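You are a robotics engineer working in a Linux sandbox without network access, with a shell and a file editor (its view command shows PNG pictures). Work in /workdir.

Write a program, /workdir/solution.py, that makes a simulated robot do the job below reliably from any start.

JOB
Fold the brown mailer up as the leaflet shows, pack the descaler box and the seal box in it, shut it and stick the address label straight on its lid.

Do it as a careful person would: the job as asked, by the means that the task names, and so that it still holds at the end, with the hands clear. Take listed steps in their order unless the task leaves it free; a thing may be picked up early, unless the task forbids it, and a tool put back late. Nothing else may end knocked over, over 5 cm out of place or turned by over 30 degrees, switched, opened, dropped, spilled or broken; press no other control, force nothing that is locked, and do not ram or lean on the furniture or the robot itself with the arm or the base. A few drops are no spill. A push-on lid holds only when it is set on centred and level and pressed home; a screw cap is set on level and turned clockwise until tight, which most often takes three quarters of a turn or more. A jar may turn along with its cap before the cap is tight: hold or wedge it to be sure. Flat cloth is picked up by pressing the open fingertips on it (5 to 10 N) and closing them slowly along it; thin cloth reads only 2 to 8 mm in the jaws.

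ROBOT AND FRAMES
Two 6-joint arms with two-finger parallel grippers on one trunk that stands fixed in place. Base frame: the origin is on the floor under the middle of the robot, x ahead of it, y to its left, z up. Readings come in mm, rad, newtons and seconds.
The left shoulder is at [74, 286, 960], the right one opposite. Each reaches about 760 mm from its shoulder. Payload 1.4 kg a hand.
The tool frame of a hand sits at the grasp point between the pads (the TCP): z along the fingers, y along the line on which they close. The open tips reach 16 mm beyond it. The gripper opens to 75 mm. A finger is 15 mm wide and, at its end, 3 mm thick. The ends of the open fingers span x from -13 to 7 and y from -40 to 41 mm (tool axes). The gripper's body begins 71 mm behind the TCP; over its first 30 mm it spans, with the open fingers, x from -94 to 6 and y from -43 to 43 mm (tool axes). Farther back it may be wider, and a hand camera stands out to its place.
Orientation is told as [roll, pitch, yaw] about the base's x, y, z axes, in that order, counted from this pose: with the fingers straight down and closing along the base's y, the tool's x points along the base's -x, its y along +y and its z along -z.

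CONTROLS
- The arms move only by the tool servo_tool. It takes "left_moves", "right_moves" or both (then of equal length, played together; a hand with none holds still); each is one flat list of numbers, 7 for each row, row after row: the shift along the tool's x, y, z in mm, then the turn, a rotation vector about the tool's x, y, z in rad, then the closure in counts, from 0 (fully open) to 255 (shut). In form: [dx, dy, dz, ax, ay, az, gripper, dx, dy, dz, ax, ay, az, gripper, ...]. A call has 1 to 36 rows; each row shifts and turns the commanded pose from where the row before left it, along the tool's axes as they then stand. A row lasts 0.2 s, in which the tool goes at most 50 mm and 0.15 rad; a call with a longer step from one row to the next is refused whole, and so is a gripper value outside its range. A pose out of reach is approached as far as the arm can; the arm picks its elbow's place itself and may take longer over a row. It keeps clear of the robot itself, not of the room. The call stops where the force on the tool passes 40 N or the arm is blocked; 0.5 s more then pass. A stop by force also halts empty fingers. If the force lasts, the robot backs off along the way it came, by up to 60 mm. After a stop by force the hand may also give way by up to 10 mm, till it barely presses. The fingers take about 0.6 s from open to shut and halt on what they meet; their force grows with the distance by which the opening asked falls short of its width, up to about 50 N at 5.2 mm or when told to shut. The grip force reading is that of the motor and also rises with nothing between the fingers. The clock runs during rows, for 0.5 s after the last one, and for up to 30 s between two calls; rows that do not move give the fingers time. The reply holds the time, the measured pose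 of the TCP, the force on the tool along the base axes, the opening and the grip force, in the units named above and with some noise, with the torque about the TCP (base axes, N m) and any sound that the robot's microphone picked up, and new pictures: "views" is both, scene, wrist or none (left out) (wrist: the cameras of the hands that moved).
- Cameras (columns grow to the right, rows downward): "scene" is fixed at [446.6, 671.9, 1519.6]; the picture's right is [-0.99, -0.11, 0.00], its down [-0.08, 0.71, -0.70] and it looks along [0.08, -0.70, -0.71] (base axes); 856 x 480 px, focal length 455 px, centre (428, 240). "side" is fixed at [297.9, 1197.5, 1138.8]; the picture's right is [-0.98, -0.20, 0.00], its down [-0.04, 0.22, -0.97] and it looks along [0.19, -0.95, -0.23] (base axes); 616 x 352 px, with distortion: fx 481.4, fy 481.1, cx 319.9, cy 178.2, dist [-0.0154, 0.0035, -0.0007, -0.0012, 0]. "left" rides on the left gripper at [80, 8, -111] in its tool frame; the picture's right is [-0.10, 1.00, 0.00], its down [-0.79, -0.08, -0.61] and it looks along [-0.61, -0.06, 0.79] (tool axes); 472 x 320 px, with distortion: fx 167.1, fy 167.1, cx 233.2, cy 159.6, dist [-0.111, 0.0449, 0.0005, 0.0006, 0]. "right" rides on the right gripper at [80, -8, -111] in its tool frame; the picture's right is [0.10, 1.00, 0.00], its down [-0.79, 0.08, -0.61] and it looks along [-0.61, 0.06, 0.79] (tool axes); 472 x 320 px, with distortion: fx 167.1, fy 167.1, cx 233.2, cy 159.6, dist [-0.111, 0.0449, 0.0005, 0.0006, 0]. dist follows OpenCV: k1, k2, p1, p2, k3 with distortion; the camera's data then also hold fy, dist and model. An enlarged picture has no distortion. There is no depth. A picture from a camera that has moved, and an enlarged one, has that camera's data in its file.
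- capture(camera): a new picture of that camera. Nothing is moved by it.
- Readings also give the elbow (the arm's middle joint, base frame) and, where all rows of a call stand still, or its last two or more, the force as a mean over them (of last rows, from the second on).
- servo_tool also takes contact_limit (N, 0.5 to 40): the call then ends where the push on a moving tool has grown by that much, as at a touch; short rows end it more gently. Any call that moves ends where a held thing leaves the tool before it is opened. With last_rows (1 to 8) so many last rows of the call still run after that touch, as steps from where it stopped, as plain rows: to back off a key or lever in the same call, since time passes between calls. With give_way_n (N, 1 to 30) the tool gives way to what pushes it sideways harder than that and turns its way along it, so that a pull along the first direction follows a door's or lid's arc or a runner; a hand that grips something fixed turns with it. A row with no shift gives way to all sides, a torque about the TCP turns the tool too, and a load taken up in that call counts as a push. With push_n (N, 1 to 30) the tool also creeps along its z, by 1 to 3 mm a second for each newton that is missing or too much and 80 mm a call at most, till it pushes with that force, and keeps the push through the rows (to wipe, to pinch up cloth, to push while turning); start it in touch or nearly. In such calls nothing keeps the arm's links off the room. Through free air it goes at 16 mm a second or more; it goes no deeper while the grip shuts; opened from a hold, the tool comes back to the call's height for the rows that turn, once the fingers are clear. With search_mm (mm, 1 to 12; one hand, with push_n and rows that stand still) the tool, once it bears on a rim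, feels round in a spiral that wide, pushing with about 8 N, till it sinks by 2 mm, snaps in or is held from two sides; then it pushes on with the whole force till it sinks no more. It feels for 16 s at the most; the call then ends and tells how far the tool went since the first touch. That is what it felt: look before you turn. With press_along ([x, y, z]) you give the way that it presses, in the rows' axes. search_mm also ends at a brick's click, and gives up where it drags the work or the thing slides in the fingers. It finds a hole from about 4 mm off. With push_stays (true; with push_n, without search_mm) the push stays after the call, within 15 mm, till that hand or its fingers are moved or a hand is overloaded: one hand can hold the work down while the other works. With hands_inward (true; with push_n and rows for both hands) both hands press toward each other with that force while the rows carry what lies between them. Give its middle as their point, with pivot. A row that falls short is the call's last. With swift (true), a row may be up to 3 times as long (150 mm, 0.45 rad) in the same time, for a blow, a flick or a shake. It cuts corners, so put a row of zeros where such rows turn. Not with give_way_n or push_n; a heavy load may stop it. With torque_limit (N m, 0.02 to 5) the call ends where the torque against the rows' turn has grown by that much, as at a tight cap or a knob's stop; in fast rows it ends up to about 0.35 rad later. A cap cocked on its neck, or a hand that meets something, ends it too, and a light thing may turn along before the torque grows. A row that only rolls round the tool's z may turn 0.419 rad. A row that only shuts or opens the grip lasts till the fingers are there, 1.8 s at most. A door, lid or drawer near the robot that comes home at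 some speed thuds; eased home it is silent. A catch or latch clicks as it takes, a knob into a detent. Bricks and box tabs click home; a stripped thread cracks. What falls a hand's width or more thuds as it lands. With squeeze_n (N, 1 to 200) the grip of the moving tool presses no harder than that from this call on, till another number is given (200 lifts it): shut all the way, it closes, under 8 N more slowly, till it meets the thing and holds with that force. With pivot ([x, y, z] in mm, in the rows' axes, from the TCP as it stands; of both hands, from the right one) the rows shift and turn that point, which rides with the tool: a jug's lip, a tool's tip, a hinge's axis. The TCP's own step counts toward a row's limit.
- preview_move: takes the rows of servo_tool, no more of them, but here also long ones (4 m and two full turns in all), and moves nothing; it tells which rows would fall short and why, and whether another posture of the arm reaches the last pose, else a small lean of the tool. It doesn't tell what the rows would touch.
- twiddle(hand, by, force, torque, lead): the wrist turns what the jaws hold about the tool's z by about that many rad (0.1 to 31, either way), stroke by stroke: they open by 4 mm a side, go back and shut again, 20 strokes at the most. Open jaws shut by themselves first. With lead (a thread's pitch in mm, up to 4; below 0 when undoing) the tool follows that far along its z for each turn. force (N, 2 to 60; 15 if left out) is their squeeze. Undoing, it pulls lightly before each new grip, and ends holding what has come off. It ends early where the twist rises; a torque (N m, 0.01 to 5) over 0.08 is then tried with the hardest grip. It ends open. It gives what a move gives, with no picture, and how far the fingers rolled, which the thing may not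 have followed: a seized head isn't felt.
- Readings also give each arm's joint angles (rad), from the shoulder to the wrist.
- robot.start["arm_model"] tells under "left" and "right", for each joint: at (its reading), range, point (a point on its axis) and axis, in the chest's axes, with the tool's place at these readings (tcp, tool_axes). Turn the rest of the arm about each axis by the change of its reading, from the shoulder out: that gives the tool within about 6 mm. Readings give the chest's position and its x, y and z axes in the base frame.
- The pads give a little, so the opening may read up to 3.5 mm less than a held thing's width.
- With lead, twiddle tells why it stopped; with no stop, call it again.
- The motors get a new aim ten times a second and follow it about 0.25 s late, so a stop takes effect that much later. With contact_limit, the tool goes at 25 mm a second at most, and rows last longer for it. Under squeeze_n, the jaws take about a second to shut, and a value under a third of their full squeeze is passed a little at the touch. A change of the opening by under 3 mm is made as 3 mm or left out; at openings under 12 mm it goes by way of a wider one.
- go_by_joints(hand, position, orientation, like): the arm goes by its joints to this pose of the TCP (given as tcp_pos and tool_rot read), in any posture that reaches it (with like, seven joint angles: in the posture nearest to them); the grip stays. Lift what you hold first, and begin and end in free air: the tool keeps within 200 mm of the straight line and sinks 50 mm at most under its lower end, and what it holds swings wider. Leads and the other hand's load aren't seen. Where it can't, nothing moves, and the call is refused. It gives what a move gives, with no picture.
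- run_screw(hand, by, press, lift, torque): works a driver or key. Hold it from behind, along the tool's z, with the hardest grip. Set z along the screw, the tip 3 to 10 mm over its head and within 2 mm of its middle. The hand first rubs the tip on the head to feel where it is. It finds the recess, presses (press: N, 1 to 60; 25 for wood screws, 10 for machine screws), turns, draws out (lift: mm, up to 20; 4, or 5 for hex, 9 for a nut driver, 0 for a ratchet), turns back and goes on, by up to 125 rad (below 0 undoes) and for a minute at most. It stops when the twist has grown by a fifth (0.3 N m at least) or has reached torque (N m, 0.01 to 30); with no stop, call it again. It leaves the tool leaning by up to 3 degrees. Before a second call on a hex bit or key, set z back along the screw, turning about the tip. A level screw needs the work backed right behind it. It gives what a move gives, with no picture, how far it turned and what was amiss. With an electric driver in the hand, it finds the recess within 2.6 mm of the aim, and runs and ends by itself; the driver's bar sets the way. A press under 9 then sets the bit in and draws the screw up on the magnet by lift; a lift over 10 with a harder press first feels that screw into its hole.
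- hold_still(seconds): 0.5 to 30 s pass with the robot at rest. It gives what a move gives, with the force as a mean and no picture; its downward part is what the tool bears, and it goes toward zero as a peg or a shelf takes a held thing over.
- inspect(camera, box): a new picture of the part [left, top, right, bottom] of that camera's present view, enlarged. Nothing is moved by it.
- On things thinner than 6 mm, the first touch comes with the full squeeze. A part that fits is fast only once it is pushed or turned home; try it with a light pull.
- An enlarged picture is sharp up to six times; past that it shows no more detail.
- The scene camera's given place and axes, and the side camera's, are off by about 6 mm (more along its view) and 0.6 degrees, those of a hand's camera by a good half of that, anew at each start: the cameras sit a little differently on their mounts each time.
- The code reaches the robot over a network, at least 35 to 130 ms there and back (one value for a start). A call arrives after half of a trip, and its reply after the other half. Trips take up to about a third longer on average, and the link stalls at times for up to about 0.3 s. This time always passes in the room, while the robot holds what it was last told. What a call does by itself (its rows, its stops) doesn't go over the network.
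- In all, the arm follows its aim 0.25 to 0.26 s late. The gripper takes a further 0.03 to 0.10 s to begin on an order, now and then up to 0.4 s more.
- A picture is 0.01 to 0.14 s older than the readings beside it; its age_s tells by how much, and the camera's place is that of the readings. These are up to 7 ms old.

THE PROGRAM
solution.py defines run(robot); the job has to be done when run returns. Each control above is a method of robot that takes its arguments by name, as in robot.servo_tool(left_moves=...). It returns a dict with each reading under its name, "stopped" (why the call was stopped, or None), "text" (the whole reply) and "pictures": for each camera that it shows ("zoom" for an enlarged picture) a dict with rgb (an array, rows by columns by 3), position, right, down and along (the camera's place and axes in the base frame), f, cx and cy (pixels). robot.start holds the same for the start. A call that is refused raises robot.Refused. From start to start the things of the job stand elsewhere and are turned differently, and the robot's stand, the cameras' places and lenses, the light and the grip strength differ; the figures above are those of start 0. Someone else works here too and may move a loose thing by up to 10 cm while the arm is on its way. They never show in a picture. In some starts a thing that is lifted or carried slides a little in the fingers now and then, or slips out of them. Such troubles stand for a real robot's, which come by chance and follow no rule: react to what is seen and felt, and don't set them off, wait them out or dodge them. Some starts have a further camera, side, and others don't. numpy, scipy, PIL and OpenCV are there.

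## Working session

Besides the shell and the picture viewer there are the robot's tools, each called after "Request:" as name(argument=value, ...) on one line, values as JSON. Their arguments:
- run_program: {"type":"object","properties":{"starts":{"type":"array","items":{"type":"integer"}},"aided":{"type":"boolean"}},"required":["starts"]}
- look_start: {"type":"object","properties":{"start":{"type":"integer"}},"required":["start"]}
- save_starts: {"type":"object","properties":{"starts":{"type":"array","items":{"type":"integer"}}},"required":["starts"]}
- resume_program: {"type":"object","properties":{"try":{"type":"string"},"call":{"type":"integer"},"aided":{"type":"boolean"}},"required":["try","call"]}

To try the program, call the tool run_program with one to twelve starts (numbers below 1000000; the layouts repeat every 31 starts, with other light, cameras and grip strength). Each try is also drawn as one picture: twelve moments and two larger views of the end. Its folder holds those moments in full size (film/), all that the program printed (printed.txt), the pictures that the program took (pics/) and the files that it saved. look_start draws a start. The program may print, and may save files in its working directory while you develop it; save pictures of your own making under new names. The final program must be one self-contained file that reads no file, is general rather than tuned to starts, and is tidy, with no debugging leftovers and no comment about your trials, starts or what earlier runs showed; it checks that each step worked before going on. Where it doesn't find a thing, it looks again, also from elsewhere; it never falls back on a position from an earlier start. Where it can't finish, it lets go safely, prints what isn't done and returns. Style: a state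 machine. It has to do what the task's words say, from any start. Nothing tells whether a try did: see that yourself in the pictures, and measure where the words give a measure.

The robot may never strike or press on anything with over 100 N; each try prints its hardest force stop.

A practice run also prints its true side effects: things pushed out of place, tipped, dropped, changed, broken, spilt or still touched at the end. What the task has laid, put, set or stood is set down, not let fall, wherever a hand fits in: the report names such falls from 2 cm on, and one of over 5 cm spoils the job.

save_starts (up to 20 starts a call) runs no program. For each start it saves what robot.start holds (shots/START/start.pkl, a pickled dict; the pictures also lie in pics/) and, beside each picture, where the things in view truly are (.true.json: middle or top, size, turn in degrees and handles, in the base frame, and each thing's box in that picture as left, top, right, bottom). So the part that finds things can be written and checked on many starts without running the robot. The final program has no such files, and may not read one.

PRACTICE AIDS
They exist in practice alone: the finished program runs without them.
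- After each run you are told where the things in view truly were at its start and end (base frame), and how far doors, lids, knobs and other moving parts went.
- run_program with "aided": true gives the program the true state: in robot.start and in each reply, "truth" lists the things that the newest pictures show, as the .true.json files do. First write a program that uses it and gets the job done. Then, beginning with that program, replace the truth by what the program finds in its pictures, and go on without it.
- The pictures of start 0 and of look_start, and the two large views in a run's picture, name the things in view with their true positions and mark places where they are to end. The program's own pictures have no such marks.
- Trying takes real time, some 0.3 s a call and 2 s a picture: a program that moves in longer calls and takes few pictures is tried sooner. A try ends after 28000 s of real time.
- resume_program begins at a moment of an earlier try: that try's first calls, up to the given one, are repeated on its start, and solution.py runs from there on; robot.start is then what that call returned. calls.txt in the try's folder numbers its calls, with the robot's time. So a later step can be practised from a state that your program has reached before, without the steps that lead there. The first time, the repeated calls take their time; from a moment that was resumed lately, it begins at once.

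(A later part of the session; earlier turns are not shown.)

```bash
cd /workdir && sed -n 330,600p src/folding.py
```

```text
                        vec(0, np.sign(axes[:, 1] @ outward) * gap / 2, 6), 0 * Z if off else force)

        self.swing(side, on_edge(0, 60, 14).shifted(60 * Z))
        rolled = self.mailer.angles[f"{holder} outer"] > 45
        lifted = place.raised(8, vec(-s * (HALF_WIDTH if rolled else SIDE_EDGE), 0, 0), about(V, -(2.2 if rolled else 1.5) * s))
        hands.move(speed=80, **{side: on_edge(0, 60, 14), holder: down.carried(place, lifted, force=Z)})
        hands.settle(side, within=2)
        self.show("beside", side, holder)
        hands.move(speed=40, **{side: on_edge(0, 60, -5)})
        hands[side].correct([Z], gain=0.5)
        hands.move(speed=40, **{side: [on_edge(4, 60, -5), on_edge(14, 60)]})
        self.show("on edge", side, holder)
        hands.move(speed=60, **{side: on_edge(30, 60), holder: down})
        for angle, gap in ((30, 60), (45, 50), (60, 40), (68, 30)):
            hands.track(side, [on_edge(angle, gap)])
            self.show(f"scooped {angle}", side, holder)

        def pulling(outer, rolled, gap=0.0, force=0.0):
            state = folded(outer, rolled)
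            return state.gripping(inner, (214 * s, -8), skew, gap).but(force=force * state.poses()[f"{side} outer"][0][:, 2])

        self.follow()
        hands.track(side, [pulling(5, 57, 26)])
        hands.settle(side, within=2)
        self.show("round", side)
        self.close_on(side, pulling(5, 57))
        self.show("gripped", side)
        hands[side].trim = np.zeros(6)
        hands.move(speed=60, **{side: [pulling(20, 48, force=1.5), pulling(35, 38, force=2)]})
        self.show("pulled", side, holder)
        if target:
            self.carry(target, helped=True)
            self.show("carried", side, holder)
        for outer, rolled in ((55, 25), (75, 12), (88, 2), (96, -4)):
            self.follow()
            hands.move(speed=60, **{side: pulling(outer, rolled, force=1.5 + outer / 60)})
            turn = folded(outer, rolled).poses()[f"{side} outer"][0]
            hands[side].correct([turn[:, 0], turn[:, 1]], gain=0.6)
            self.show(f"outer {outer}", side, holder)
            if np.linalg.norm(hands[side].miss()[:3]) > 45:
                break
        hands[side].trim = np.zeros(6)
        hands.move(speed=80, **{side: [pulling(75, 12, force=1), pulling(55, 25)]})
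        hands[side].holding = False
        hands.move(dwell=2, **{side: pulling(55, 25, 40)})
        hands.move(**{side: pulling(55, 25, 40).shifted(50 * Z)})
        self.mailer = folded(45, 20)
        self.look({f"{side} outer": 20, f"{side} rim": 10, "back": 5})

    def stand_back_wall(self, side):
        """Turns the back wall quite upright by its folded ear, which would else hold the side's rim up."""
        hands, place = self.hands, self.mailer.place
        grip = Goal(place(SIGN[side] * 99, 35, 45), place.axes @ leaning(0, 43, -V), 36)
        self.swing(side, grip.shifted(60 * Z))
        hands.move(**{side: grip.shifted(30 * Z)})
        hands.settle(side, within=2)
        hands.move(speed=80, **{side: grip})
        hands.settle(side, within=2, tries=2)
        self.close_on(side, grip, -np.inf, 30)
        self.show("ear", side)
        drawn = grip.turned(place(0, HALF_DEPTH, 0), about(place.axes[:, 0], np.clip(96 - self.mailer.angles["back"], 7, 17)))
        hands.move(speed=40, dwell=2, **{side: drawn.shifted(-3 * SIGN[side] * place.axes[:, 0], gap=0, force=place.axes @ vec(0, -1.5, -1.5))})
        self.show("stood", side)
        self.let_go(side, 30, 70 * Z)
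        self.mailer.angles["back"] = 90

    def straddling(self, side, inner, outer, force=(0, 0)):
        """The goal with the fingers across a side wall; each tip, and the force, is given outward and upward."""
        s, place = SIGN[side], self.mailer.place
        span = np.subtract(outer, inner)
        along, lean = (np.interp(inner[1], (8, 60), values) for values in ((11, 4), (36, 33)))
        axes = place.axes @ about(V, s * np.degrees(np.arctan2(-span[1], span[0]))) @ leaning(0, lean, -V)
        gap = np.linalg.norm(span)
        at = TIP - Y * gap / 2 * np.sign(axes[:, 1] @ place.axes[:, 0] * s)
        return Goal(place(s * inner[0], along, inner[1]), axes, gap, at, place.axes @ vec(s * force[0], 0, force[1]))

    def roll_side(self, side):
        """One finger holds the outer wall up while the other rolls the inner wall over and down, and then draws it home."""
        hands, outward = self.hands, SIGN[side] * self.mailer.place.axes[:, 0]
        self.clicks_before.setdefault(side, hands.heard.count("click"))
        if self.mailer.angles[f"{side} rim"] + self.mailer.angles[f"{side} inner"] < 60:
            if self.mailer.angles["back"] < 88 or side == "right":
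                self.stand_back_wall(side)
            start, path = self.straddling(side, (205, 80), (232, 67)), ROLL
        else:
            start, path = self.straddling(side, (150, 96), (185, 34)), ROLL_ANEW
        self.swing(side, start.shifted(60 * Z))
        hands.move(**{side: start})
        hands.settle(side, within=2)
        for inner, outer, force in path:
            hands.track(side, [self.straddling(side, inner, outer, force)], pressed=[outward] if outer[0] < 100 else ())
            self.show(f"roll {inner}", side)
        self.mailer.angles.update({f"{side} outer": 60, f"{side} rim": 55, f"{side} inner": 65})
        hands.settle(side, pressed=[outward], within=1.5, tries=2)
        self.show("low", side)
        for inner in (65, 74, 82):
            hands.move(speed=40, dwell=1, options={"squeeze_n": 30}, **{side: self.straddling(side, (inner, 8), (99, 8 + (99 - inner) / 20), (-1, -1))})
            self.show(f"close {inner}", side)
        self.seat_tabs(side)
        self.mailer.angles.update({f"{side} {part}": 90 for part in ("outer", "rim", "inner", "front ear", "back ear")})
        self.look({"lid": 5, f"{side} outer": 20})
        if self.mailer.angles[f"{side} outer"] < 75:
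            raise Trouble(f"the {side} wall has sprung open")
        self.mailer.angles[f"{side} outer"] = 90

    def seat_tabs(self, side):
        """A pinch at the wall's foot brings the tabs over their slots; they sink when the fingers only guide it and the palm presses the rim."""
        hands, arm, s, place = self.hands, self.hands[side], SIGN[side], self.mailer.place
        pinch = self.straddling(side, (94, 8), (95, 8)).but(gap=0)
        hands.move(speed=60, dwell=4, options={"squeeze_n": 35}, **{side: pinch})
        self.mailer.place = place = place.moved(*(place.local(arm.point())[0] - s * 95.3) * place.axes[:2, 0], 0)
        self.note_hold(*self.held[:2])
        self.show(f"pinched {place.local(arm.point()).round()}", side, OTHER[side])
        arm.trim = np.zeros(6)
        hands.move(dwell=2, **{side: pinch.but(point=arm.point(pinch.at), gap=16)})
        palm = Goal(place(s * 95.3, -40, WALL + 5), place.axes @ leaning(0, 46, -V), 16, PALM)
        hands.move(speed=60, **{side: palm})
        for gap in (9.2, 9.0, 9.5, 8.6, 9.2, 8.0, 9.8):
            hands.move(dwell=6, **{side: palm.but(gap=gap)})
            self.show(f"shut {gap} g{arm.gap}", side)
            for goal in (palm.but(force=-8 * Z, gap=gap), palm.but(force=-14 * Z, gap=gap), palm.but(force=-14 * Z)):
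                if hands.heard.count("click") < self.clicks_before[side] + 2:
                    hands.move(speed=80, dwell=3, **{side: goal})
                    self.show(f"palm {goal.force[2]} g{arm.gap} {hands.heard.count('click')}", side)
            if hands.heard.count("click") >= self.clicks_before[side] + 2:
                self.lift_off(side, 6 * Z)
                return self.let_go(side, 30, 60 * Z)
            hands.move(speed=100, **{side: palm})
        raise Trouble(f"the {side} tabs did not click")

    def crease(self, side, holding, states, rest):
        """Takes a free panel between the fingers, bends it through the states, and lets it go where it rests."""
        hands, grip = self.hands, holding(self.mailer, 0.0).but(gap=40, force=(0, 0, 0))
        self.swing(side, grip.shifted(-75 * grip.axes[:, 2]))
        hands.move(**{side: grip.shifted(-40 * grip.axes[:, 2])})
        hands.settle(side, within=2)
        hands.move(speed=80, **{side: grip})
        hands.settle(side, within=2, tries=2)
        self.close_on(side, grip)
        self.show("gripped", side)
        for share, state in enumerate(states, 1):
            hands.track(side, [holding(self.mailer.folded(state), share / len(states))])
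            self.show(f"bend {list(state.values())}", side, OTHER[side])
        hands[side].trim = np.zeros(6)
        half = {name: (rest[name] + states[-1][name]) / 2 for name in rest}
        hands.move(speed=80, **{side: [holding(self.mailer.folded(state), share).but(force=(0, 0, 0)) for state, share in ((half, 0.8), (rest, 0.6))]})
        self.mailer.angles.update(rest)
        self.let_go(side, 34, -70 * hands[side].goal.axes[:, 2])

    def fold_wing(self, side):
        wing = f"{side} wing"
        self.look({"lid": 8, wing: 5})
        if self.mailer.angles[wing] < 38:
            self.crease_wing(side)
        self.pinch_wing(side)
        self.look({"lid": 8, wing: 20})

    def crease_wing(self, side):
        s, wing = SIGN[side], f"{side} wing"

        def holding(state, share):
            return state.gripping(wing, (s * 131, 207), -0.7 * V, flat_side=-V)

        self.follow()
        self.crease(side, holding, [{wing: angle} for angle in (30, 60, 88, 110)], {wing: 55})

    def pinch_wing(self, side, most=168.0):
        """One finger sweeps a creased wing over while the other goes behind the lid; closing folds it nearly flat."""
        hands, s, wing, radius = self.hands, SIGN[side], f"{side} wing", 42
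        start = self.mailer.angles[wing]

        def pinching(angle, off=0.0):
            lid = self.mailer.poses()["lid"][0]
            gap = radius * polar(max(angle, 90))[1] + np.interp(angle, (105, 145, most), (16, 3, 0))
            goal = self.pushing(wing, (s * (WING_HINGE + radius), 207), lid @ tool_axes(-s * U - 0.58 * V, s * U), angle, gap, off, lid[:, 2])
            return goal.but(force=np.interp(angle, (start, 110, 125, most), (0, 1.2, 1.2, 0.4)) * np.linalg.norm(goal.force) * -s * lid[:, 0])

        self.follow()
        ready = pinching(start, 14)
        self.swing(side, ready.shifted(-70 * ready.axes[:, 2]))
        hands.move(**{side: ready.shifted(-30 * ready.axes[:, 2])})
        hands.settle(side, within=2)
        hands.move(speed=80, **{side: [ready, pinching(start)]})
        for angle in (start + 14, start + 28, 98, 112, 126, 140, 154):
            self.follow()
            hands.track(side, [pinching(angle)])
            self.show(f"sweep {angle:.0f}", side, OTHER[side])
        self.follow()
        hands.move(dwell=3, **{side: pinching(most)})
        self.show(f"pinched {hands[side].gap}", side, OTHER[side])
        hands[side].trim = np.zeros(6)
        clear = pinching(most).held_at(np.zeros(3)).shifted(26 * self.mailer.poses()["lid"][0][:, 2], gap=OPEN, force=(0, 0, 0))
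        hands.move(speed=80, **{side: [pinching(145), pinching(125), clear]})
        hands.move(**{side: clear.shifted(-110 * clear.axes[:, 2])})
        self.mailer.angles[wing] = 0.54 * most

    def lean_lid(self):
        """The underside of the fingers bears on the lid's top edge and draws it forward, so that the wings enter."""
        hands, place = self.hands, self.mailer.place

        def bearing(angle, off=0.0):
            state, axes = self.mailer.folded({"lid": angle}), place.axes @ leaning(0, max(48, angle), -V)
            lid = state.poses()["lid"][0]
            return Goal(state.point("lid", 0, FLAP_HINGE + 1.5, 0) - off * axes[:, 0], axes, 40, vec(7, 0, -2),
                        0 * Z if off else 1.3 * lid[:, 2] - 2.5 * lid[:, 1])

        start = self.mailer.angles["lid"]
        self.swing("left", bearing(start, 50))
        hands.move(left=bearing(start, 12))
        hands.settle("left", within=2)
        for angles in np.array_split(np.linspace(start, 56, 12), 4):
            hands.move(speed=60, left=[bearing(angle) for angle in angles])
            self.show(f"lean {angles[-1]:.0f}", "left")
        hands.move(speed=80, left=[bearing(45).but(force=(0, 0, 0)), bearing(30, 5), bearing(25, 50)])
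        self.mailer.angles["lid"] = 30
        self.park("left")
        self.look({"lid": 15, "flap": 15})

    def tuck_lid(self):
        """With the right hand behind the box, one left finger folds the flap in while the other leads the lid down."""
        hands, place = self.hands, self.mailer.place
        stops = [touching(place(70, HALF_DEPTH + 13 + lean / 5, 0), place.axes @ leaning(steep, lean, -V), -Z)
                 for lean in (0, 4, 8, 12, 16) for steep in (-42, -35, -49)]
        stop = max(stops, key=lambda stop: min(8, self.room("right", [stop, stop.shifted(70 * unit(Z - stop.axes[:, 2]))], self.fixtures)))
        self.pin("right", stop.point, stop.axes, force=9, way=70 * unit(Z - stop.axes[:, 2]))
        self.show("backstop", "right")

        def straddling(lid, flap, lean, slack=0.0, back=0.0, down=0.0, off=0.0):
            state, axes = self.mailer.folded({"lid": lid, "flap": flap}), place.axes @ about(U, lean) @ leaning(18, 0, -U)
            backward = np.sign(axes[:, 1] @ place.axes[:, 1])
            spot, inward = state.point("flap", 34, FLAP_HINGE + 45, -off), state.poses()["lid"][0][:, 2]
            gap = min(OPEN, slack + backward * (state.point("lid", 0, FLAP_HINGE, 0) - spot) @ inward / (axes[:, 1] @ inward))
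            return Goal(spot, axes, gap, TIP + vec(7, -backward * gap / 2, 0), place.axes @ vec(0, back, -down))

        def pressing(lid, lean, gap, force):
            state, axes = self.mailer.folded({"lid": lid}), place.axes @ about(U, lean) @ leaning(18, 0, -U)
            return Goal(state.point("lid", 34, FLAP_HINGE - 52, 0), axes, gap, TIP + vec(7, gap / 2 * np.sign(axes[:, 1] @ place.axes[:, 1]), 0), -force * Z)

        lid, flap = self.mailer.angles["lid"], self.mailer.angles["flap"]
        ready = straddling(lid, flap, 8, OPEN, off=8)
        self.swing("left", ready.shifted(40 * Z))
        hands.move(left=ready)
        hands.settle("left", within=2)
        for angle, *rest in ((29, flap + 10, 4, OPEN, 0.3, 0.7), *TUCK):
            hands.track("left", [straddling(max(angle, lid + 2), *rest)], speed=40)
            self.show(f"tuck {angle:.0f} {rest[0]:.0f}", "left", "right")
        for state in ((73, 22, 57, 4.5), (75, 6, 57, 4.5), (78, 3, OPEN, 4.5), (90, 3, OPEN, 5), (90, 3, OPEN, 10)):
            hands.move(speed=40, dwell=1, left=pressing(*state))
            self.show(f"pressed {state}", "left")
        self.lift_off("left", 110 * Z)
        self.lift_off("right")
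        self.mailer.angles.update(lid=90, flap=90)
        self.park("left", "right")
        self.look({"lid": 25}, 12)
        if self.mailer.angles["lid"] < 82:
            self.mailer.angles["flap"] = 60
            self.look({"lid": 15, "flap": 25})

    def crease_flap(self, side):
        def holding(state, share):
            goal = state.gripping("flap", (0, 288), -SIGN[side] * np.tan(np.radians(62 - 10 * share)) * U)
            return goal.but(force=-2 * state.poses()["lid"][0][:, 2])

        self.look({"lid": 8, "flap": 5})
        states = [{"lid": lid, "flap": flap} for lid, flap in ((-18, 35), (-32, 70), (-40, 96), (-44, 116))]
        self.crease(side, holding, states, {"lid": -15, "flap": 55})
        self.look({"lid": 10, "flap": 20})
```

```bash
cd /workdir && cat src/seeing.py; cat src/dev.py; cat lg.py; cat res.sh
```

```text
from cameras import *

# ---------------------------------------------------------------- seeing the folded mailer


def panel_edges(step=4.0):
    """For each panel, points round the edge of both its faces, and the way along the edge at each."""
    edges = {}
    for name, (*_, corners) in PANELS.items():
        points, ways = [], []
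        for a, b in zip(corners, corners[1:] + corners[:1]):
            a, b = vec(*a, 0), vec(*b, 0)
            count = max(1, int(np.linalg.norm(b - a) / step))
            points += [a + (b - a) * (i + 0.5) / count for i in range(count)]
            ways += [unit(b - a)] * count
        edges[name] = np.vstack([points, points + CARD * Z]), np.vstack([ways, ways])
    return edges


def panel_rings():
    """Each panel's outline, with enough points on it to bend in a wide lens."""
    return {name: np.array([vec(*a, CARD / 2) + vec(*np.subtract(b, a), 0) * t
                            for a, b in zip(corners, corners[1:] + corners[:1]) for t in (0, 0.25, 0.5, 0.75)])
            for name, (*_, corners) in PANELS.items()}


def panel_grids(step=14.0):
    """Points spread over each panel."""
    grid = np.mgrid[-240:240:step, -130:310:step].reshape(2, -1).T
    return {name: np.vstack([RINGS[name]] + [vec(*p, CARD / 2) for p in grid if cv2.pointPolygonTest(np.float32(corners), p, False) > 0])
            for name, (*_, corners) in PANELS.items()}


EDGES, RINGS = panel_edges(), panel_rings()
GRIDS = panel_grids()


class Mailer:
    """Where the mailer lies and how far each of its creases is folded, in degrees."""

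    def __init__(self, place, angles=()):
        self.place, self.angles = place, {**dict.fromkeys(PANELS, 0.0), **dict(angles)}

    def changed(self, change, names):
        return Mailer(self.place.moved(*change[:3]), {**self.angles, **{n: self.angles[n] + d for n, d in zip(names, change[3:])}})

    def folded(self, angles, place=None):
        return Mailer(place or self.place, {**self.angles, **angles})

    def gripping(self, panel, spot, skew, gap=0.0, flat_side=None):
        """The goal with a spot of a panel between the pads. The fingers point toward its crease and along skew;
        unless told otherwise, their flat side faces away from skew."""
        turn, shift = self.poses()[panel]
        axes = tool_axes(skew - PANELS[panel][2], -skew if flat_side is None else flat_side)
        return Goal(turn @ vec(*spot, CARD / 2) + shift, turn @ axes, gap, np.zeros(3))

    def poses(self):
        return {name: (self.place.axes @ turn, self.place(shift)) for name, (turn, shift) in panel_poses(self.angles).items()}

    def point(self, panel, u, v, w=CARD / 2):
        turn, shift = self.poses()[panel]
        return turn @ vec(u, v, w) + shift

    def edges(self):
        poses = self.poses()
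        return (np.vstack([EDGES[name][0] @ turn.T + shift for name, (turn, shift) in poses.items()]),
                np.vstack([EDGES[name][1] @ turn.T for name, (turn, _) in poses.items()]))

    def spheres(self):
        points = np.vstack([GRIDS[name] @ turn.T + shift for name, (turn, shift) in self.poses().items()])
        return np.c_[points, np.full(len(points), 3.0)]

    def faces(self, finely=False):
        return [(RINGS[name] + w * Z) @ turn.T + shift for name, (turn, shift) in self.poses().items()
                for w in ((-CARD / 2, CARD / 2) if finely else (0,))]

    def looks(self, view):
        """How much each pixel looks like this thing, the image in which its edges show, and the pixels that tell nothing."""
        return view.camera.card(), view.camera.warmth(), view.hidden | view.camera.dark(2) | (cv2.dilate(view.camera.blue(), np.ones((9, 9))) > 0.6)


class Block:
    """A carton or the label: its size, its colour, and where the middle of its top lies."""

    def __init__(self, name, size, colour=None, place=None):
        self.name, self.size, self.colour, self.place = name, vec(*size), colour, place
        self.outline = np.array([(1, 1), (-1, 1), (-1, -1), (1, -1)]) * self.size[:2] / 2

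    def at(self, place):
        return type(self)(self.name, self.size, self.colour, place)

    def changed(self, change, names):
        return self.at(self.place.moved(*change))

    def lines(self, count):
        top, share = np.c_[self.outline, np.zeros(4)], np.linspace(0, 1, count, endpoint=False)[:, None]
        bottom = top - self.size[2] * Z
        ends = [*zip(top, np.roll(top, -1, 0)), *zip(bottom, np.roll(bottom, -1, 0)), *zip(top, bottom)]
        return [self.place(a + (b - a) * share) for a, b in ends[:12 if self.size[2] else 4]]

    def edges(self):
        lines = [line[2:-1:1 if k < 8 else 3] for k, line in enumerate(self.lines(20))]
        return np.vstack(lines), np.vstack([np.tile(unit(line[1] - line[0]), (len(line), 1)) for line in lines])

    def faces(self, finely=False):
        top = np.vstack(self.lines(4)[:4])
        return [top - depth * self.place.axes[:, 2] for depth in np.linspace(0, self.size[2], 1 + int(self.size[2] / 2))]

    def gaps(self, spheres):
        beyond = abs(self.place.local(spheres[:, :3]) + self.size[2] / 2 * Z) - self.size / 2
        return np.linalg.norm(np.maximum(beyond, 0), axis=1) + np.minimum(beyond.max(1), 0) - spheres[:, 3]

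    def looks(self, view):
        tint = self.colour(view.camera)
        return np.clip(tint, 0, 1), tint, view.hidden

    def search(self, view, region, height, stand=None):
        """How well this thing matches at best in a view, and the thing in that place; it may lie on a dark stand of a given outline."""
        likeness, _, hidden = self.looks(view)
        against = 1 - likeness if stand is None else view.camera.black()
        score, place = match_shape(view.camera, np.float32((likeness - against) / 2 * (hidden == 0)), [self.outline],
                                   12 if stand is None else stand, height, region, 3.0, range(-180, 0 if stand is None else 180, 6))
        return score, self.at(place)


class Sheet(Block):
    """The label in hand: it may turn and tilt about the spot by which it is held, and hang in the hand's shadow."""

    def changed(self, change, names):
        spot, (rise, bend, twist) = vec(0, -28, 0), change[3:]
        place = self.place.moved(*change[:3])
        place.axes = place.axes @ about(X, bend) @ about(Y, twist)
        place.origin = self.place(spot) + vec(*change[:2], rise) - place.axes @ spot
        return self.at(place)

    def looks(self, view):
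        least = view.camera.filled(view.camera.image.min(2))
        pixels = view.camera.project(self.place(np.mgrid[-24:25:4, -8:36:4, :1].reshape(3, -1).T))
        tint = (least / np.percentile(sample(least, pixels), 70) - 0.4) / 0.5
        return np.clip(tint, 0, 1), tint, view.hidden


def silhouette(thing, camera, scale, finely=False):
    mask = np.zeros([int(n * scale) for n in camera.image.shape[:2]], np.uint8)
    for face in thing.faces(finely):
        cv2.fillPoly(mask, [np.int32(np.clip((camera.project(face) + 0.5) * scale - 0.5, -4000, 4000) * 16)], 1, shift=4)
    return mask


class View:
    """A camera in its true place, and which of its pixels the robot hides."""

    def __init__(self, camera, hidden):
        self.camera, self.hidden = camera, np.uint8(hidden)


def cover_best(sights, thing, names, spread):
    """Moves a thing and what is doubtful of its shape, step by smaller step, till its silhouette covers its colour best."""
    change, ballots = np.zeros(len(spread)), []
    for camera, likeness, _, hidden in sights:
        scale = (200 if isinstance(thing, Mailer) else 470) / camera.image.shape[1]
        size = [int(n * scale) for n in camera.image.shape[1::-1]]
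        ballots.append((camera, scale, cv2.resize((likeness - 0.5) * (hidden == 0), size, interpolation=cv2.INTER_AREA)))

    def merit(x):
        moved = thing.changed(x, names)
        return sum((votes * silhouette(moved, camera, scale)).sum() for camera, scale, votes in ballots) - 2 * ((x / spread) ** 2).sum()

    best = merit(change)
    for size in (1, 0.5, 0.25, 0.25, 0.12):
        for k in range(len(spread)):
            shares = np.arange(-3, 3.1, 0.25) if size == 1 and spread[k] > 30 else (-2, -1, -0.5, 0.5, 1, 2)
            for trial in [change + np.eye(len(spread))[k] * spread[k] * size * share for share in shares]:
                score = merit(trial)
                if score > best:
                    best, change = score, trial
    return change


def fit_outline(sights, thing, names, spread):
    """The thing with its outline laid on the edges in the pictures, and the share of that outline that was found."""
    change = cover_best(sights, thing, names, spread)
    for reach in (6, 4, 3, 2):
        guess, found, expected = thing.changed(change, names), [], 0
        points, ways = guess.edges()
        for camera, likeness, image, hidden in sights:
            cover = silhouette(guess, camera, 2.0, True)
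            pixels, normals = camera.normals(points, ways)
            normals *= np.where(sample(cover, 2 * (pixels + 3 * normals) + 0.5) > 0, -1, 1)[:, None]
            covered = [sample(cover, 2 * (pixels + k * normals) + 0.5) > 0 for k in (-3, 0.9, 2, 4)]
            seen = covered[0] & ~np.any(covered[1:], 0) & camera.shows(pixels) & (sample(hidden, pixels) == 0)
            if seen.sum() > 10:
                edges, fall = find_edges(image, pixels[seen], normals[seen], reach)
                clear = (fall > 0.2 * np.percentile(fall, 75)) & (sample(likeness, edges - 3 * normals[seen]) > 0.2)
                found.append((camera, np.flatnonzero(seen)[clear], edges[clear], normals[seen][clear]))
                expected += seen.sum()
        if not found:
            return thing, 0.0

        def misfit(x):
            points = thing.changed(x, names).edges()[0]
            return np.concatenate([((camera.project(points[used]) - edges) * normals).sum(1)
                                   for camera, used, edges, normals in found] + [x / spread])

        fit = least_squares(misfit, change, loss="cauchy", f_scale=max(0.7, reach / 4), x_scale=spread, ftol=1e-4)
        change = fit.x
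    return thing.changed(change, names), (abs(fit.fun[:-len(spread)]) < 1.5).sum() / expected


def fit_thing(views, thing, doubts, drift=8.0):
    """The thing as the views show it, and the share of its outline found; the doubts tell how far each measure may be off.
    Where the fit is poor, the thing is also sought closer to where it should be, and farther from there."""
    sights, best = [(view.camera, *thing.looks(view)) for view in views], (thing, -1.0)
    for reach in (drift, drift / 4, drift + 30):
        found, share = fit_outline(sights, thing, list(doubts), vec(reach, reach, min(10, reach / 2.5), *doubts.values()))
        if share > best[1] + 0.08:
            best = found, share
        if best[1] > 0.6:
            break
    return best


class Eyes:
    """Takes pictures and puts their cameras in their true places."""

    def __init__(self, hands):
        self.hands, self.robot = hands, hands.robot
        self.gains = {name: colour_gains(name, self.robot.start["pictures"][name]) for name in ("scene", *SIGN)}
        self.scene = Camera(self.robot.start["pictures"]["scene"], self.gains["scene"])
        self.scene_error = np.zeros(6), self.scene.position

    def picture(self, name):
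        return Camera(self.robot.capture(camera=name)["pictures"][name], self.gains[name])

    def share_hidden(self, spheres):
        """How much of the table the spheres hide from the scene camera."""
        rays = np.mgrid[220:700:30, -400:500:30, TABLE:TABLE + 1].reshape(3, -1).T - self.scene.position
        rays /= np.linalg.norm(rays, axis=1, keepdims=True)
        centres = spheres[:, :3] - self.scene.position
        return ((centres**2).sum(1) - (rays @ centres.T) ** 2 < (spheres[:, 3] + 15) ** 2).any(1).mean()

    def robot_mask(self, camera, sides):
        mask = np.zeros(camera.image.shape[:2], np.uint8)
        for arm in (self.hands[side] for side in sides):
            for sphere in arm_spheres(arm.side, arm.joints + arm.errors[:6], arm.gap):
                centre = sphere[:3] + arm.errors[6:9]
                depth = (centre - camera.position) @ camera.axes[:, 2]
                if depth > 1.5 * sphere[3]:
                    radius = (sphere[3] + 5) / depth * camera.focal[0] + 2
                    cv2.circle(mask, [int(v) for v in camera.project(centre)], int(radius), 1, -1)
        return mask

    def hand_view(self, side):
        arm, camera = self.hands[side], self.picture(side)
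        true = true_camera(arm, camera, joints_of_picture(arm, camera), arm.errors)
        hidden = hand_mask(in_hand(camera, side, arm.errors[11:]), arm.gap) | self.robot_mask(true, set(SIGN) - {side})
        return View(true, hidden)

    def scene_view(self, centre=None, half=300.0):
        if centre is None:
            camera = self.picture("scene")
        else:
            given = self.scene.moved(*self.scene_error)
            pixels = given.project(centre + half * np.array([X, -X, Y, -Y, 0.8 * Z]))
            size = vec(*self.scene.image.shape[1::-1])
            box = np.r_[np.clip(pixels.min(0), 0, size - 40), np.clip(pixels.max(0), 40, size)]
            camera = Camera(self.robot.inspect(camera="scene", box=[int(v) for v in box])["pictures"]["zoom"], self.gains["scene"])
        camera = camera.moved(*self.scene_error)
        return View(camera, self.robot_mask(camera, SIGN))
"""experiment helpers: a spying robot, checkpoints for resume, dry runs"""
import pickle,glob,os,sys,traceback,json
from job import *
np.set_printoptions(precision=1,suppress=True,linewidth=200)
SHORT={'front wall':'F','back wall':'B','right front ear':'rfe','left front ear':'lfe','right back ear':'rbe','left back ear':'lbe','right outer wall':'RO','left outer wall':'LO','right wall top':'RT','left wall top':'LT','right inner wall':'RI','left inner wall':'LI','lid':'LID','tuck flap':'TF','right lid wing':'rw','left lid wing':'lw'}
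KNOWN={'stopped','text','time_s','pictures','truth','chest position','chest axes'}
class Spy:
    def __init__(s,robot): s.robot=robot;s.start=dict(robot.start);s.start['pictures']={**pickle.load(open('/workdir/shots/12/start.pkl','rb'))['pictures'],**robot.start.get('pictures',{})};s.n=0;s.truth=robot.start.get('truth');s.Refused=robot.Refused;s.last=robot.start;s.log=[];s.known={}
    def __getattr__(s,name):
        def call(**k):
            r=getattr(s.robot,name)(**k);s.n+=1
            if r.get('truth'): s.truth=r['truth'];s.known.update(s.things())
            if 'left_tcp_pos' in r:
                s.last=r;extra={k:v for k,v in r.items() if k not in KNOWN and not k.startswith(('left_','right_')) and 'joints allow' not in k and k!='stops so far'}
                if extra: print('   #%d extra'%s.n,extra)
            s.log.append((s.n,name,s.angles(),r.get('time_s')))
            return r
        return call
    def things(s):
        t=s.truth;t=t['things'] if isinstance(t,dict) else t
        return {x['name']:x for x in t or []}
    def angles(s):
        now=s.things();th={**s.known,**now};m=th.get('brown mailer',{})
        return '%s y%d%s '%(','.join(str(int(v)) for v in m.get('centre',[])),m.get('yaw',0),' t%d'%m['tilt'] if m.get('tilt') else '')+' '.join('%s%s%d'%(SHORT.get(n[13:],n[13:]),'=' if n in now else '?',t['now']) for n,t in sorted(th.items()) if 'now' in t and abs(t['now'])>=1)
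class Stop(Exception): pass
class Dev(Job):
    dry=False
    def __init__(s,robot):
        s.spy=Spy(robot);Job.__init__(s,s.spy);s.spy.wrenches=[];take=s.hands.take
        def spying(reply):
            s.spy.wrenches+=[(s.spy.n-1,h,a.aim.copy(),a.joints.copy(),a.wrench) for h,a in s.hands.arms.items() if hasattr(a,'wrench')];return take(reply)
        s.hands.take=spying
    def show(s,tag,*sides):
        o='#%d %s'%(s.spy.n,tag);f=lambda v:','.join('%.0f'%x for x in v)
        for h in sides:
            a=s.hands[h];M=s.mailer.place.axes if s.mailer else np.eye(3);o+=' |%s e%s F%s'%(h[0],f(-a.miss()[:3]@M),f(a.push()@M))+' o%.0f'%np.linalg.norm(arm_points(h,a.aim)[0]-arm_points(h,a.joints)[0])+(' g%.1f'%a.gap if abs(a.gap-a.goal.gap)>1.5 else '')
        print(o,'|',s.spy.angles())
    def tell(s,tag=''):
        m=s.mailer;print('   seen',tag,m.place.origin[:2],'%.1f'%m.place.yaw,' '.join('%s=%.0f'%(''.join(w[0] for w in n.split()) if ' ' in n else n,a) for n,a in m.angles.items() if abs(a)>=1))
    def look(s,*a,**k):
        if not s.dry: Job.look(s,*a,**k)
    def note_look(s,views,mailer,share,sure):
        m=mailer;print('#%d   seen q%.2f'%(s.spy.n,share),m.place.origin[:2],'%.1f'%m.place.yaw,' '.join('%s=%.0f'%(''.join(w[0] for w in n.split()) if ' ' in n else n,m.angles[n]) for n in sure),'|',s.spy.angles());s.overlay(views,'v',mailer)
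    def note_trouble(s):
        msg='#%d TROUBLE %s %s'%(s.spy.n,sys.exc_info()[1],[l.strip().split(', line ')[-1] for l in traceback.format_exc().split('\n') if 'File' in l][1:-1]);print(msg);s.troubles_seen=getattr(s,'troubles_seen',[])+['#%d %s: %s'%(s.spy.n,getattr(s,'reached',''),str(sys.exc_info()[1])[:90])]
        s.show('trouble','left','right')
        if s.mailer: s.snap()
        if len(s.troubles_seen)>=getattr(s,'most',99): raise Stop()
    def note(s,text,thing=None,view=None):
        if not text: return
        if thing is not None:
            t={**s.spy.known,**s.spy.things()}.get(thing.name);text+=' %s %.1f'%(thing.place.origin,thing.place.yaw)
            if t: text+=' true %s %s'%(t['centre'],t['yaw'])
        print('#%d %s'%(s.spy.n,text))
        if view is not None and not s.dry: s.overlay([view],'t',thing)
    def checkpoint(s,name):
        if s.dry: return
        st={k:v for k,v in vars(s).items() if k not in('spy','hands','eyes')}
        pickle.dump((s.spy.n,st,s.hands.arms,{k:v for k,v in vars(s.eyes).items() if k not in('hands','robot')}),open('cp_%s.pkl'%name,'wb'));print('checkpoint',name,'call',s.spy.n)
    def mark(s,name):
        s.marks=getattr(s,'marks',Counter());s.marks[name]+=1;s.show('MARK '+name+' t%.0f'%s.spy.last.get('time_s',0));s.reached=name;s.checkpoint(name+(str(s.marks[name]) if s.marks[name]>1 else ''))
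        if name==getattr(s,'until',None): raise Stop()
    def restore(s,run,name):
        s.spy.n,st,s.hands.arms,ey=pickle.load(open(sorted(glob.glob('/workdir/runs/%s*/cp_%s.pkl'%(run,name)),key=len)[0],'rb'));st.pop('dry',0);[st.pop(k,0) for k in('touching','most','until','troubles_seen')];vars(s).update(st);vars(s.eyes).update(ey)
        if s.dry: return s.spy.robot.set(s.hands.arms)
        for h,a in s.hands.arms.items():
            a.read(s.spy.start)
            if np.linalg.norm(a.push()+a.wrench[:3])>7: g=a.goal;print('DESYNC',h,a.push(),a.wrench[:3]);a.resync();a.holding or s.hands.move(**{h:g})
    def snap(s,cam='scene',centre=None,half=220):
        if s.dry: return
        if cam in SIGN: return s.eyes.picture(cam)
        c=s.eyes.scene if cam=='scene' else s.cams.get(cam) or Camera(pickle.load(open('/workdir/shots/0/start.pkl','rb'))['pictures']['side'])
        P=s.mailer.place(0,0,50) if centre is None else centre;x,y=c.project(P);h=half/((P-c.position)@c.axes[:,2])*c.focal[0];H,W=c.image.shape[:2]
        s.spy.inspect(camera=cam,box=[int(max(0,x-h*1.3)),int(max(0,y-h)),int(min(W,x+h*1.3)),int(min(H,y+h))])
    def overlay(s,views,name,thing=None):
        for i,v in enumerate(views):
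            im=np.ascontiguousarray(np.uint8(v.camera.image[...,::-1]));k=2 if im.shape[1]<500 else 1;im=cv2.resize(im,None,fx=k,fy=k)
            for p in v.camera.project((thing or s.mailer).edges()[0][::2]): cv2.circle(im,tuple(int(x) for x in np.clip((p+.5)*k,-9,5000)),0,(0,0,255),-1)
            cv2.imwrite('ov_%04d_%s%d.png'%(s.spy.n,name,i),im)
def experiment(f,quiet=False):
    def run(robot):
        d=Dev(robot);d.dry=getattr(robot,'dry',False) is True
        d.cams={k:Camera(v) for k,v in robot.start.get('pictures',{}).items() if k in('scene','side')}
        out=sys.stdout
        if quiet and not d.dry: sys.stdout=open('log.txt','w')
        try: f(d)
        except Stop: pass
        except Trouble as e:
            msg='TROUBLE %s %s'%(e,[l.strip().split(', line ')[-1] for l in traceback.format_exc().split('\n') if 'File' in l][1:-1]);print(msg)
            if sys.stdout is not out: print(msg,file=out)
            d.show('trouble','left','right');d.snap()
        finally:
            sys.stdout.flush();sys.stdout=out
            if quiet: print('reached',getattr(d,'reached',None),*getattr(d,'troubles_seen',[]),sep='\n')
            if not d.dry: pickle.dump(d.spy.log,open('log.pkl','wb'));pickle.dump(d.spy.wrenches,open('wrench.pkl','wb'))
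    return run
def quietly(f): return experiment(f,True)
"""python3 lg.py RUN FROM TO [keep-regex] : part of a try's log, short"""
import sys,re,glob
f=sorted(glob.glob('/workdir/runs/%s*/log.txt'%sys.argv[1]),key=len)[0];a,b=int(sys.argv[2]),int(sys.argv[3]);keep=re.compile(sys.argv[4] if len(sys.argv)>4 else '.')
n=0
for l in open(f):
    m=re.match(r'#(\d+)',l);n=int(m[1]) if m else n
    if a<=n<=b and not l.startswith('checkpoint') and "extra {'stops so far': " not in l:
        print(' '.join(w for w in l.split() if not re.match(r'^[A-Za-z]+[=?]-?\d+$',w) or (keep.match(w) and '?' not in w))[:210])
#!/bin/bash
# res.sh RUN checkpoint [until] : writes a resuming solution.py, prints the call
st=$(echo $2 | sed 's/[0-9]*$//')
cat > /workdir/solution.py <<EOT
import sys; sys.path.insert(0,'/workdir/src')
from dev import *
@quietly
def run(d):
    d.restore('$1','$2');d.most=3;d.until='$3'
    d.work(d.$st)
EOT
grep "checkpoint $2 call" /workdir/runs/$1/log.txt
```

```bash
cd /workdir && python3 lg.py 112_start72 165 330 '^(B|F|LID|TF)='; echo; echo =====; python3 lg.py 112_start80 121 240 '^(B|F|LID|TF)='
```

```text
#165 seen q0.86 [394.2 240.5] 9.2 | 383,247,741 y10
#165 MARK placing t278 | 383,247,741 y10
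#165 MARK raising_back t278 | 383,247,741 y10
#180 on edge |l e2,-1,1 F-0,-4,-4 o25 | 384,247,741 y10
#181 scooped |l e5,-13,-11 F-0,-0,-1 o5 | 384,247,741 y10 LID=6
#185 seen q0.85 [394.3 241.9] 9.1 | 384,247,741 y10 LID=6
#191 push 20 |l e1,7,9 F-0,-4,1 o16 | 385,242,741 y9 B=19 LID=57 TF=-137
#192 push 45 |l e3,10,0 F-0,-8,-1 o24 | 387,238,741 y9 B=28 LID=50 TF=-135
#193 push 75 |l e2,-0,7 F-0,-9,-3 o18 | 388,234,741 y9 B=63 LID=22 TF=-126
#194 push 100 |l e-3,-14,-2 F-0,-3,-1 o6 | 388,234,741 y9 B=99 LID=28 TF=-78
#195 push 120 |l e3,8,-17 F-1,-7,-2 o18 | 388,234,741 y9 B=101 LID=25 TF=-78
#196 push 135 |l e4,11,-12 F-1,-8,-4 o22 | 388,234,741 y9 B=119 LID=-3 TF=-78
#199 unpinned |l e3,14,-27 F0,-2,-1 o4 | 389,225,741 y7 B=69 LID=18 TF=-78
#201 press 0.55 [ 8. 31. 2.] |l e3,0,-12 F-0,-2,-9 o17 | 392,186,741 y5 B=68 LID=21 TF=-73
#205 seen q0.78 [399.2 158.1] 2.6 | 390,163,742 y4 B=55 LID=19 TF=-72
#205 MARK raising_back t347 | 390,163,742 y4 B=55 LID=19 TF=-72
#219 seen q0.51 [410.1 220.7] 4.9 | 400,226,741 y6 B=50 LID=16 TF=-72
#235 push 20 |l e-3,-10,13 F0,0,0 o4 | 400,226,741 y6 B=51 LID=16 TF=-72
#236 push 45 |l e2,-5,6 F0,-1,-0 o2 | 400,226,741 y6 B=51 LID=16 TF=-72
#237 push 75 |l e2,2,-5 F-0,-2,-0 o5 | 400,226,741 y6 B=70 LID=16 TF=-72
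#238 push 100 |l e2,5,-12 F0,-3,-0 o10 | 400,226,741 y6 B=94 LID=16 TF=-72
#239 push 120 |l e3,7,-7 F-0,-5,-3 o13 | 400,226,741 y6 B=116 LID=5 TF=-72
#240 push 135 |l e4,10,-8 F-0,-7,-5 o17 | 400,225,741 y6 B=133 LID=-22 TF=-72
#243 unpinned |l e1,1,-5 F0,-2,-6 o22 | 400,225,741 y6 B=135 LID=-2 TF=-72
#245 press 0.55 [ 4. 31. 28.] |l e-1,-0,-2 F0,-4,-15 o31 | 400,225,741 y6 B=139 LID=-2 TF=-72
#246 press 0.8 [ 4. 30. 26.] |l e-1,-2,-2 F0,-5,-23 o45 | 400,225,741 y6 B=143 LID=-1 TF=-72
#247 press 0.95 [ 4. 29. 25.] |l e0,-1,-1 F0,-5,-24 o46 | 400,225,741 y6 B=145 LID=-1 TF=-72
#248 press 1 [ 4. 28. 24.] |l e-0,-1,-1 F0,-5,-24 o46 | 400,225,741 y6 B=147 LID=-1 TF=-72
#249 press 1 [ 3. 28. 24.] |l e-0,-0,-1 F0,-6,-24 o46 | 400,225,741 y6 B=148 LID=-1 TF=-72
#250 press 1 [ 3. 28. 23.] |l e-0,-0,-0 F0,-6,-24 o46 | 400,225,741 y6 B=149 LID=-1 TF=-72
#251 press 1 [ 4. 27. 23.] |l e0,-0,-0 F0,-6,-24 o47 | 400,225,741 y6 B=150 LID=-1 TF=-72
#252 press 1 [ 4. 27. 22.] |l e-0,-0,-1 F0,-6,-24 o46 | 400,225,741 y6 B=151 LID=-1 TF=-72
#253 press 1 [ 4. 26. 21.] |l e-0,-1,-1 F0,-5,-24 o46 | 400,225,741 y6 B=154 LID=-1 TF=-72
#254 press 1 [ 4. 25. 19.] |l e0,-1,-2 F0,-5,-23 o45 | 400,225,741 y6 B=157 LID=-1 TF=-72
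#255 press 1 [ 4. 24. 17.] |l e-0,-1,-2 F0,-5,-23 o45 | 400,225,741 y6 B=160 LID=-1 TF=-72
#256 press 1 [ 4. 24. 16.] |l e0,-0,-0 F0,-6,-24 o47 | 400,225,741 y6 B=161 LID=-1 TF=-72
#257 press 1 [ 4. 24. 16.] |l e0,0,-0 F0,-6,-24 o47 | 400,224,741 y6 B=161 LID=-1 TF=-72
#258 press 1 [ 4. 24. 16.] |l e-0,-0,0 F0,-6,-24 o47 | 400,224,741 y6 B=161 LID=-1 TF=-72
#259 press 1 [ 4. 24. 16.] |l e0,0,-0 F0,-6,-24 o47 | 400,224,741 y6 B=161 LID=-1 TF=-72
#260 press 1 [ 4. 24. 16.] |l e0,-0,-0 F0,-6,-25 o47 | 400,224,741 y6 B=162 LID=-1 TF=-72
#264 seen q0.80 [406.2 186.4] 4.4 | 397,191,741 y5 B=98 TF=-72
#264 MARK raising_back t445 | 397,191,741 y5 B=98 TF=-72
#264 MARK raising_front t445 | 397,191,741 y5 B=98 TF=-72
#273 lifted |l e-0,0,-2 F1,1,0 o4 g2.6 | 393,279,766 y6 t9 B=92 TF=-69
#280 under |r e3,-5,11 F0,5,-8 o43 | 382,298,760 y10 t8 B=90 F=3 TF=-75
#286 seen q0.73 [402.4 294.2] 6.4 | 391,299,741 y7 B=97 TF=-75
#294 pinned |l e1,2,2 F0,0,-18 o37 |r e5,-4,3 F-0,3,-5 o37 | 391,299,741 y7 B=94
#295 lift 19 20 3.9 |r e-3,2,-2 F0,1,0 o10 | 391,299,741 y7 B=94
#296 lift 37 29 3.1 |r e1,6,5 F0,1,-1 o5 | 391,299,741 y7 B=94
#297 lift 43 47 3.2 |r e-4,0,-5 F0,-1,1 o7 | 391,299,741 y7 B=94
#298 lift 51 53 3.2 |r e-2,1,-2 F-0,-1,1 o7 | 391,299,741 y7 B=94
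#299 lift 61 61 3.1 |r e-5,3,-3 F-1,-1,1 o4 | 391,299,741 y7 B=94
#300 lift 64 71 3.5 |r e-4,-3,-6 F0,1,-0 o4 | 391,299,741 y7 B=94
#301 lift 68 74 3.8 |r e-5,-2,-5 F-0,-0,0 o2 | 391,299,741 y7 B=94
#302 lift 68 78 4.5 |r e-7,-5,-8 F-0,-0,0 o2 | 391,299,741 y7 B=94
#303 lift 75 81 4.6 |r e-3,-2,-1 F-0,0,0 o1 | 391,299,741 y7 B=94
#304 lift 77 85 5.1 |r e-2,-5,-4 F0,1,-1 o2 | 391,299,741 y7 B=94
#305 lift 81 88 5.5 |r e-1,-4,-2 F0,1,-1 o4 | 391,299,741 y7 B=94
#306 lift 83 91 5.9 |r e-4,-5,-4 F0,1,-1 o3 | 391,299,741 y7 B=94
#307 lift 85 94 6.4 |r e-3,-5,-5 F0,2,-1 o3 | 391,299,741 y7 B=94
#308 lift 90 97 6.7 |r e-3,-3,-4 F0,1,-1 o3 | 391,299,741 y7 B=94
#312 seen q0.49 [402.2 294.2] 6.2 | 391,299,741 y7 B=94
Trouble in raising front: the front wall was not lifted
#312 TROUBLE the front wall was not lifted []
#312 trouble |l e1,1,2 F0,0,-18 o37 |r e1,-2,-6 F0,-0,0 o6 | 391,299,741 y7 B=94
#322 seen q0.65 [386. 404.1] 29.5 | 372,408,742 y30 B=81 LID=-2 TF=-75
#327 seen q0.88 [386.3 403.4] 29.4 | 372,408,742 y30 B=81 LID=-2 TF=-75
#329 seen q0.88 [386.2 403.4] 29.4 | 372,408,742 y30 B=81 LID=-2 TF=-75
#330 MARK raising_front t550 | 372,408,742 y30 B=81 LID=-2 TF=-75
Trouble in raising front: the left hand cannot reach [308. 608. 884.]
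#330 TROUBLE the left hand cannot reach [308. 608. 884.] ['96, in raising_front', '135, in wedge_front_wall', '116, in swing', '277, in move', '300, in play']
#330 trouble |l e-1,-1,1 F0,-0,-0 o1 |r e2,-5,-3 F-0,1,2 o5 | 372,408,742 y30 B=81 LID=-2 TF=-75

=====
#121 seen q0.90 [404.4 238.8] 8.8 | 402,248,741 y10
#121 MARK placing t220 | 402,248,741 y10
#121 MARK raising_back t220 | 402,248,741 y10
#134 on edge |l e5,-1,2 F-0,-4,-2 o26 | 402,248,741 y10
#135 scooped |l e5,-10,-4 F-0,-2,-1 o9 | 402,248,741 y10 LID=8
#139 seen q0.87 [404.6 241.1] 8.9 | 402,248,741 y10 LID=8
#145 push 20 |l e3,-4,1 F-0,1,4 o21 | 403,244,742 y9 B=21 LID=36 TF=-24
#146 push 45 |l e3,0,-3 F-1,-0,5 o23 | 403,245,742 y9 B=38 LID=32 TF=-24
#147 push 75 |l e2,10,-4 F-0,-5,2 o25 | 403,245,741 y9 B=57 LID=32 TF=-24
#148 push 100 |l e-4,1,2 F0,-6,-1 o16 | 403,244,741 y9 B=93 LID=25
#149 push 120 |l e-0,-0,0 F-0,-6,-3 o14 | 403,244,741 y9 B=115 LID=-5 TF=-25
#150 push 135 |l e0,-1,-3 F-0,-5,-4 o13 | 403,244,741 y9 B=134 LID=-29 TF=-25
#153 unpinned |l e1,1,-4 F0,-2,-7 o22 | 403,244,741 y9 B=136 LID=-1 TF=-25
#155 press 0.55 [ 1. 18. 34.] |l e-1,-2,-1 F0,-3,-16 o30 | 403,244,741 y9 B=141 LID=-1 TF=-25
#156 press 0.8 [-0. 15. 32.] |l e-1,-2,-2 F0,-5,-23 o43 | 403,244,741 y9 B=145 LID=-1 TF=-25
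#157 press 0.95 [-1. 14. 30.] |l e-1,-2,-2 F0,-6,-27 o50 | 403,244,741 y9 B=148 LID=-1 TF=-25
#158 press 1 [-1. 13. 29.] |l e0,-1,-2 F0,-6,-27 o50 | 403,244,741 y9 B=150 LID=-1 TF=-25
#159 press 1 [-0. 12. 26.] |l e0,-1,-2 F0,-6,-27 o50 | 403,244,741 y9 B=153 LID=-1 TF=-25
#160 press 1 [-0. 10. 22.] |l e0,-2,-4 F0,-6,-26 o48 | 403,244,741 y9 B=159 LID=-1 TF=-25
#161 press 1 [-0. 9. 20.] |l e0,-1,-3 F0,-6,-27 o50 | 403,244,741 y9 B=162 TF=-25
#162 press 1 [-0. 9. 19.] |l e-0,-0,-0 F0,-7,-28 o52 | 403,244,741 y9 B=162 TF=-25
#163 press 1 [-0. 9. 19.] |l e-0,0,-0 F0,-7,-29 o52 | 403,244,741 y9 B=162 TF=-25
#164 press 1 [-0. 9. 19.] |l e-0,-0,0 F0,-7,-29 o52 | 403,244,741 y9 B=162 TF=-25
#165 press 1 [-0. 9. 19.] |l e-0,-0,0 F0,-7,-29 o52 | 403,244,741 y9 B=162 TF=-25
#166 press 1 [-0. 9. 19.] |l e-0,0,0 F0,-7,-29 o52 | 403,244,741 y9 B=162 TF=-25
#167 press 1 [-0. 9. 19.] |l e0,-0,-0 F0,-7,-29 o52 | 403,244,741 y9 B=162 TF=-25
#168 press 1 [-0. 9. 19.] |l e-0,0,0 F0,-7,-29 o52 | 403,244,741 y9 B=162 TF=-25
#169 press 1 [-0. 9. 19.] |l e0,-0,-0 F0,-7,-29 o52 | 403,244,741 y9 B=162 TF=-25
#170 press 1 [-0. 9. 19.] |l e-0,0,-0 F0,-7,-29 o52 | 403,244,741 y9 B=162 TF=-25
#174 seen q0.69 [404.7 216. ] 8.9 | 402,230,741 y9 B=100 TF=-25
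#174 MARK raising_back t303 | 402,230,741 y9 B=100 TF=-25
#174 MARK raising_front t303 | 402,230,741 y9 B=100 TF=-25
#181 lifted |l e-1,-1,-1 F1,1,-0 o6 g2.4 | 407,267,765 y10 t10 B=88 TF=-15
#187 under |r e4,3,12 F0,4,-5 o31 | 393,305,759 y13 t8 B=94 F=2 TF=-24
#193 seen q0.76 [409.8 290.8] 7.7 | 407,300,741 y9 B=96 TF=-24
#201 pinned |l e2,1,2 F0,0,-17 o38 |r e0,4,2 F-0,1,-3 o22 | 407,300,741 y9 B=94
#202 lift 47 20 3.0 |r e6,16,17 F1,1,-1 o6 | 407,300,741 y9 B=94
#203 lift 69 57 3.0 |r e-6,9,7 F-0,-1,1 o9 | 407,300,741 y9 B=94
#204 lift 85 79 3.0 |r e-12,7,-3 F-0,-0,0 o4 | 407,300,741 y9 B=94
#205 lift 92 95 3.1 |r e-6,-2,-13 F0,1,-1 o2 | 407,300,741 y9 B=94
#209 seen q0.65 [410. 291.] 7.6 | 407,300,741 y9 B=94
Trouble in raising front: the front wall was not lifted
#209 TROUBLE the front wall was not lifted []
#209 trouble |l e2,1,2 F0,0,-17 o38 |r e-1,2,-4 F-0,-2,1 o4 | 407,300,741 y9 B=94
#219 seen q0.22 [244.7 458.7] 39.1 | 287,557,742 y90 B=79 LID=-2 TF=-24
#224 seen q0.13 [250.5 476.9] 50.4 | 287,557,742 y90 B=79 LID=-2 TF=-24
#226 seen q0.16 [272.6 502.3] 49.6 | 287,557,742 y90 B=79 LID=-2 TF=-24
Trouble in raising front: the mailer does not look as it should
#226 TROUBLE the mailer does not look as it should ['39, in recover', '41, in look']
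#226 trouble |l e-1,-4,-1 F1,1,-1 o3 |r e4,-2,-1 F-0,-0,0 o3 | 287,557,742 y90 B=79 LID=-2 TF=-24
#232 seen q0.37 [246.8 475.2] 40.7 | 287,557,742 y90 B=79 LID=-2 TF=-24
#237 seen q0.21 [258.3 478.2] 46.1 | 287,557,742 y90 B=79 LID=-2 TF=-24
#239 seen q0.24 [258.2 473.6] 47.2 | 287,557,742 y90 B=79 LID=-2 TF=-24
Trouble in raising front: the mailer does not look as it should
#239 TROUBLE the mailer does not look as it should ['39, in recover', '41, in look']
#239 trouble |l e1,1,-2 F-0,0,1 o2 |r e4,-1,-0 F-0,-0,0 o3 | 287,557,742 y90 B=79 LID=-2 TF=-24
```

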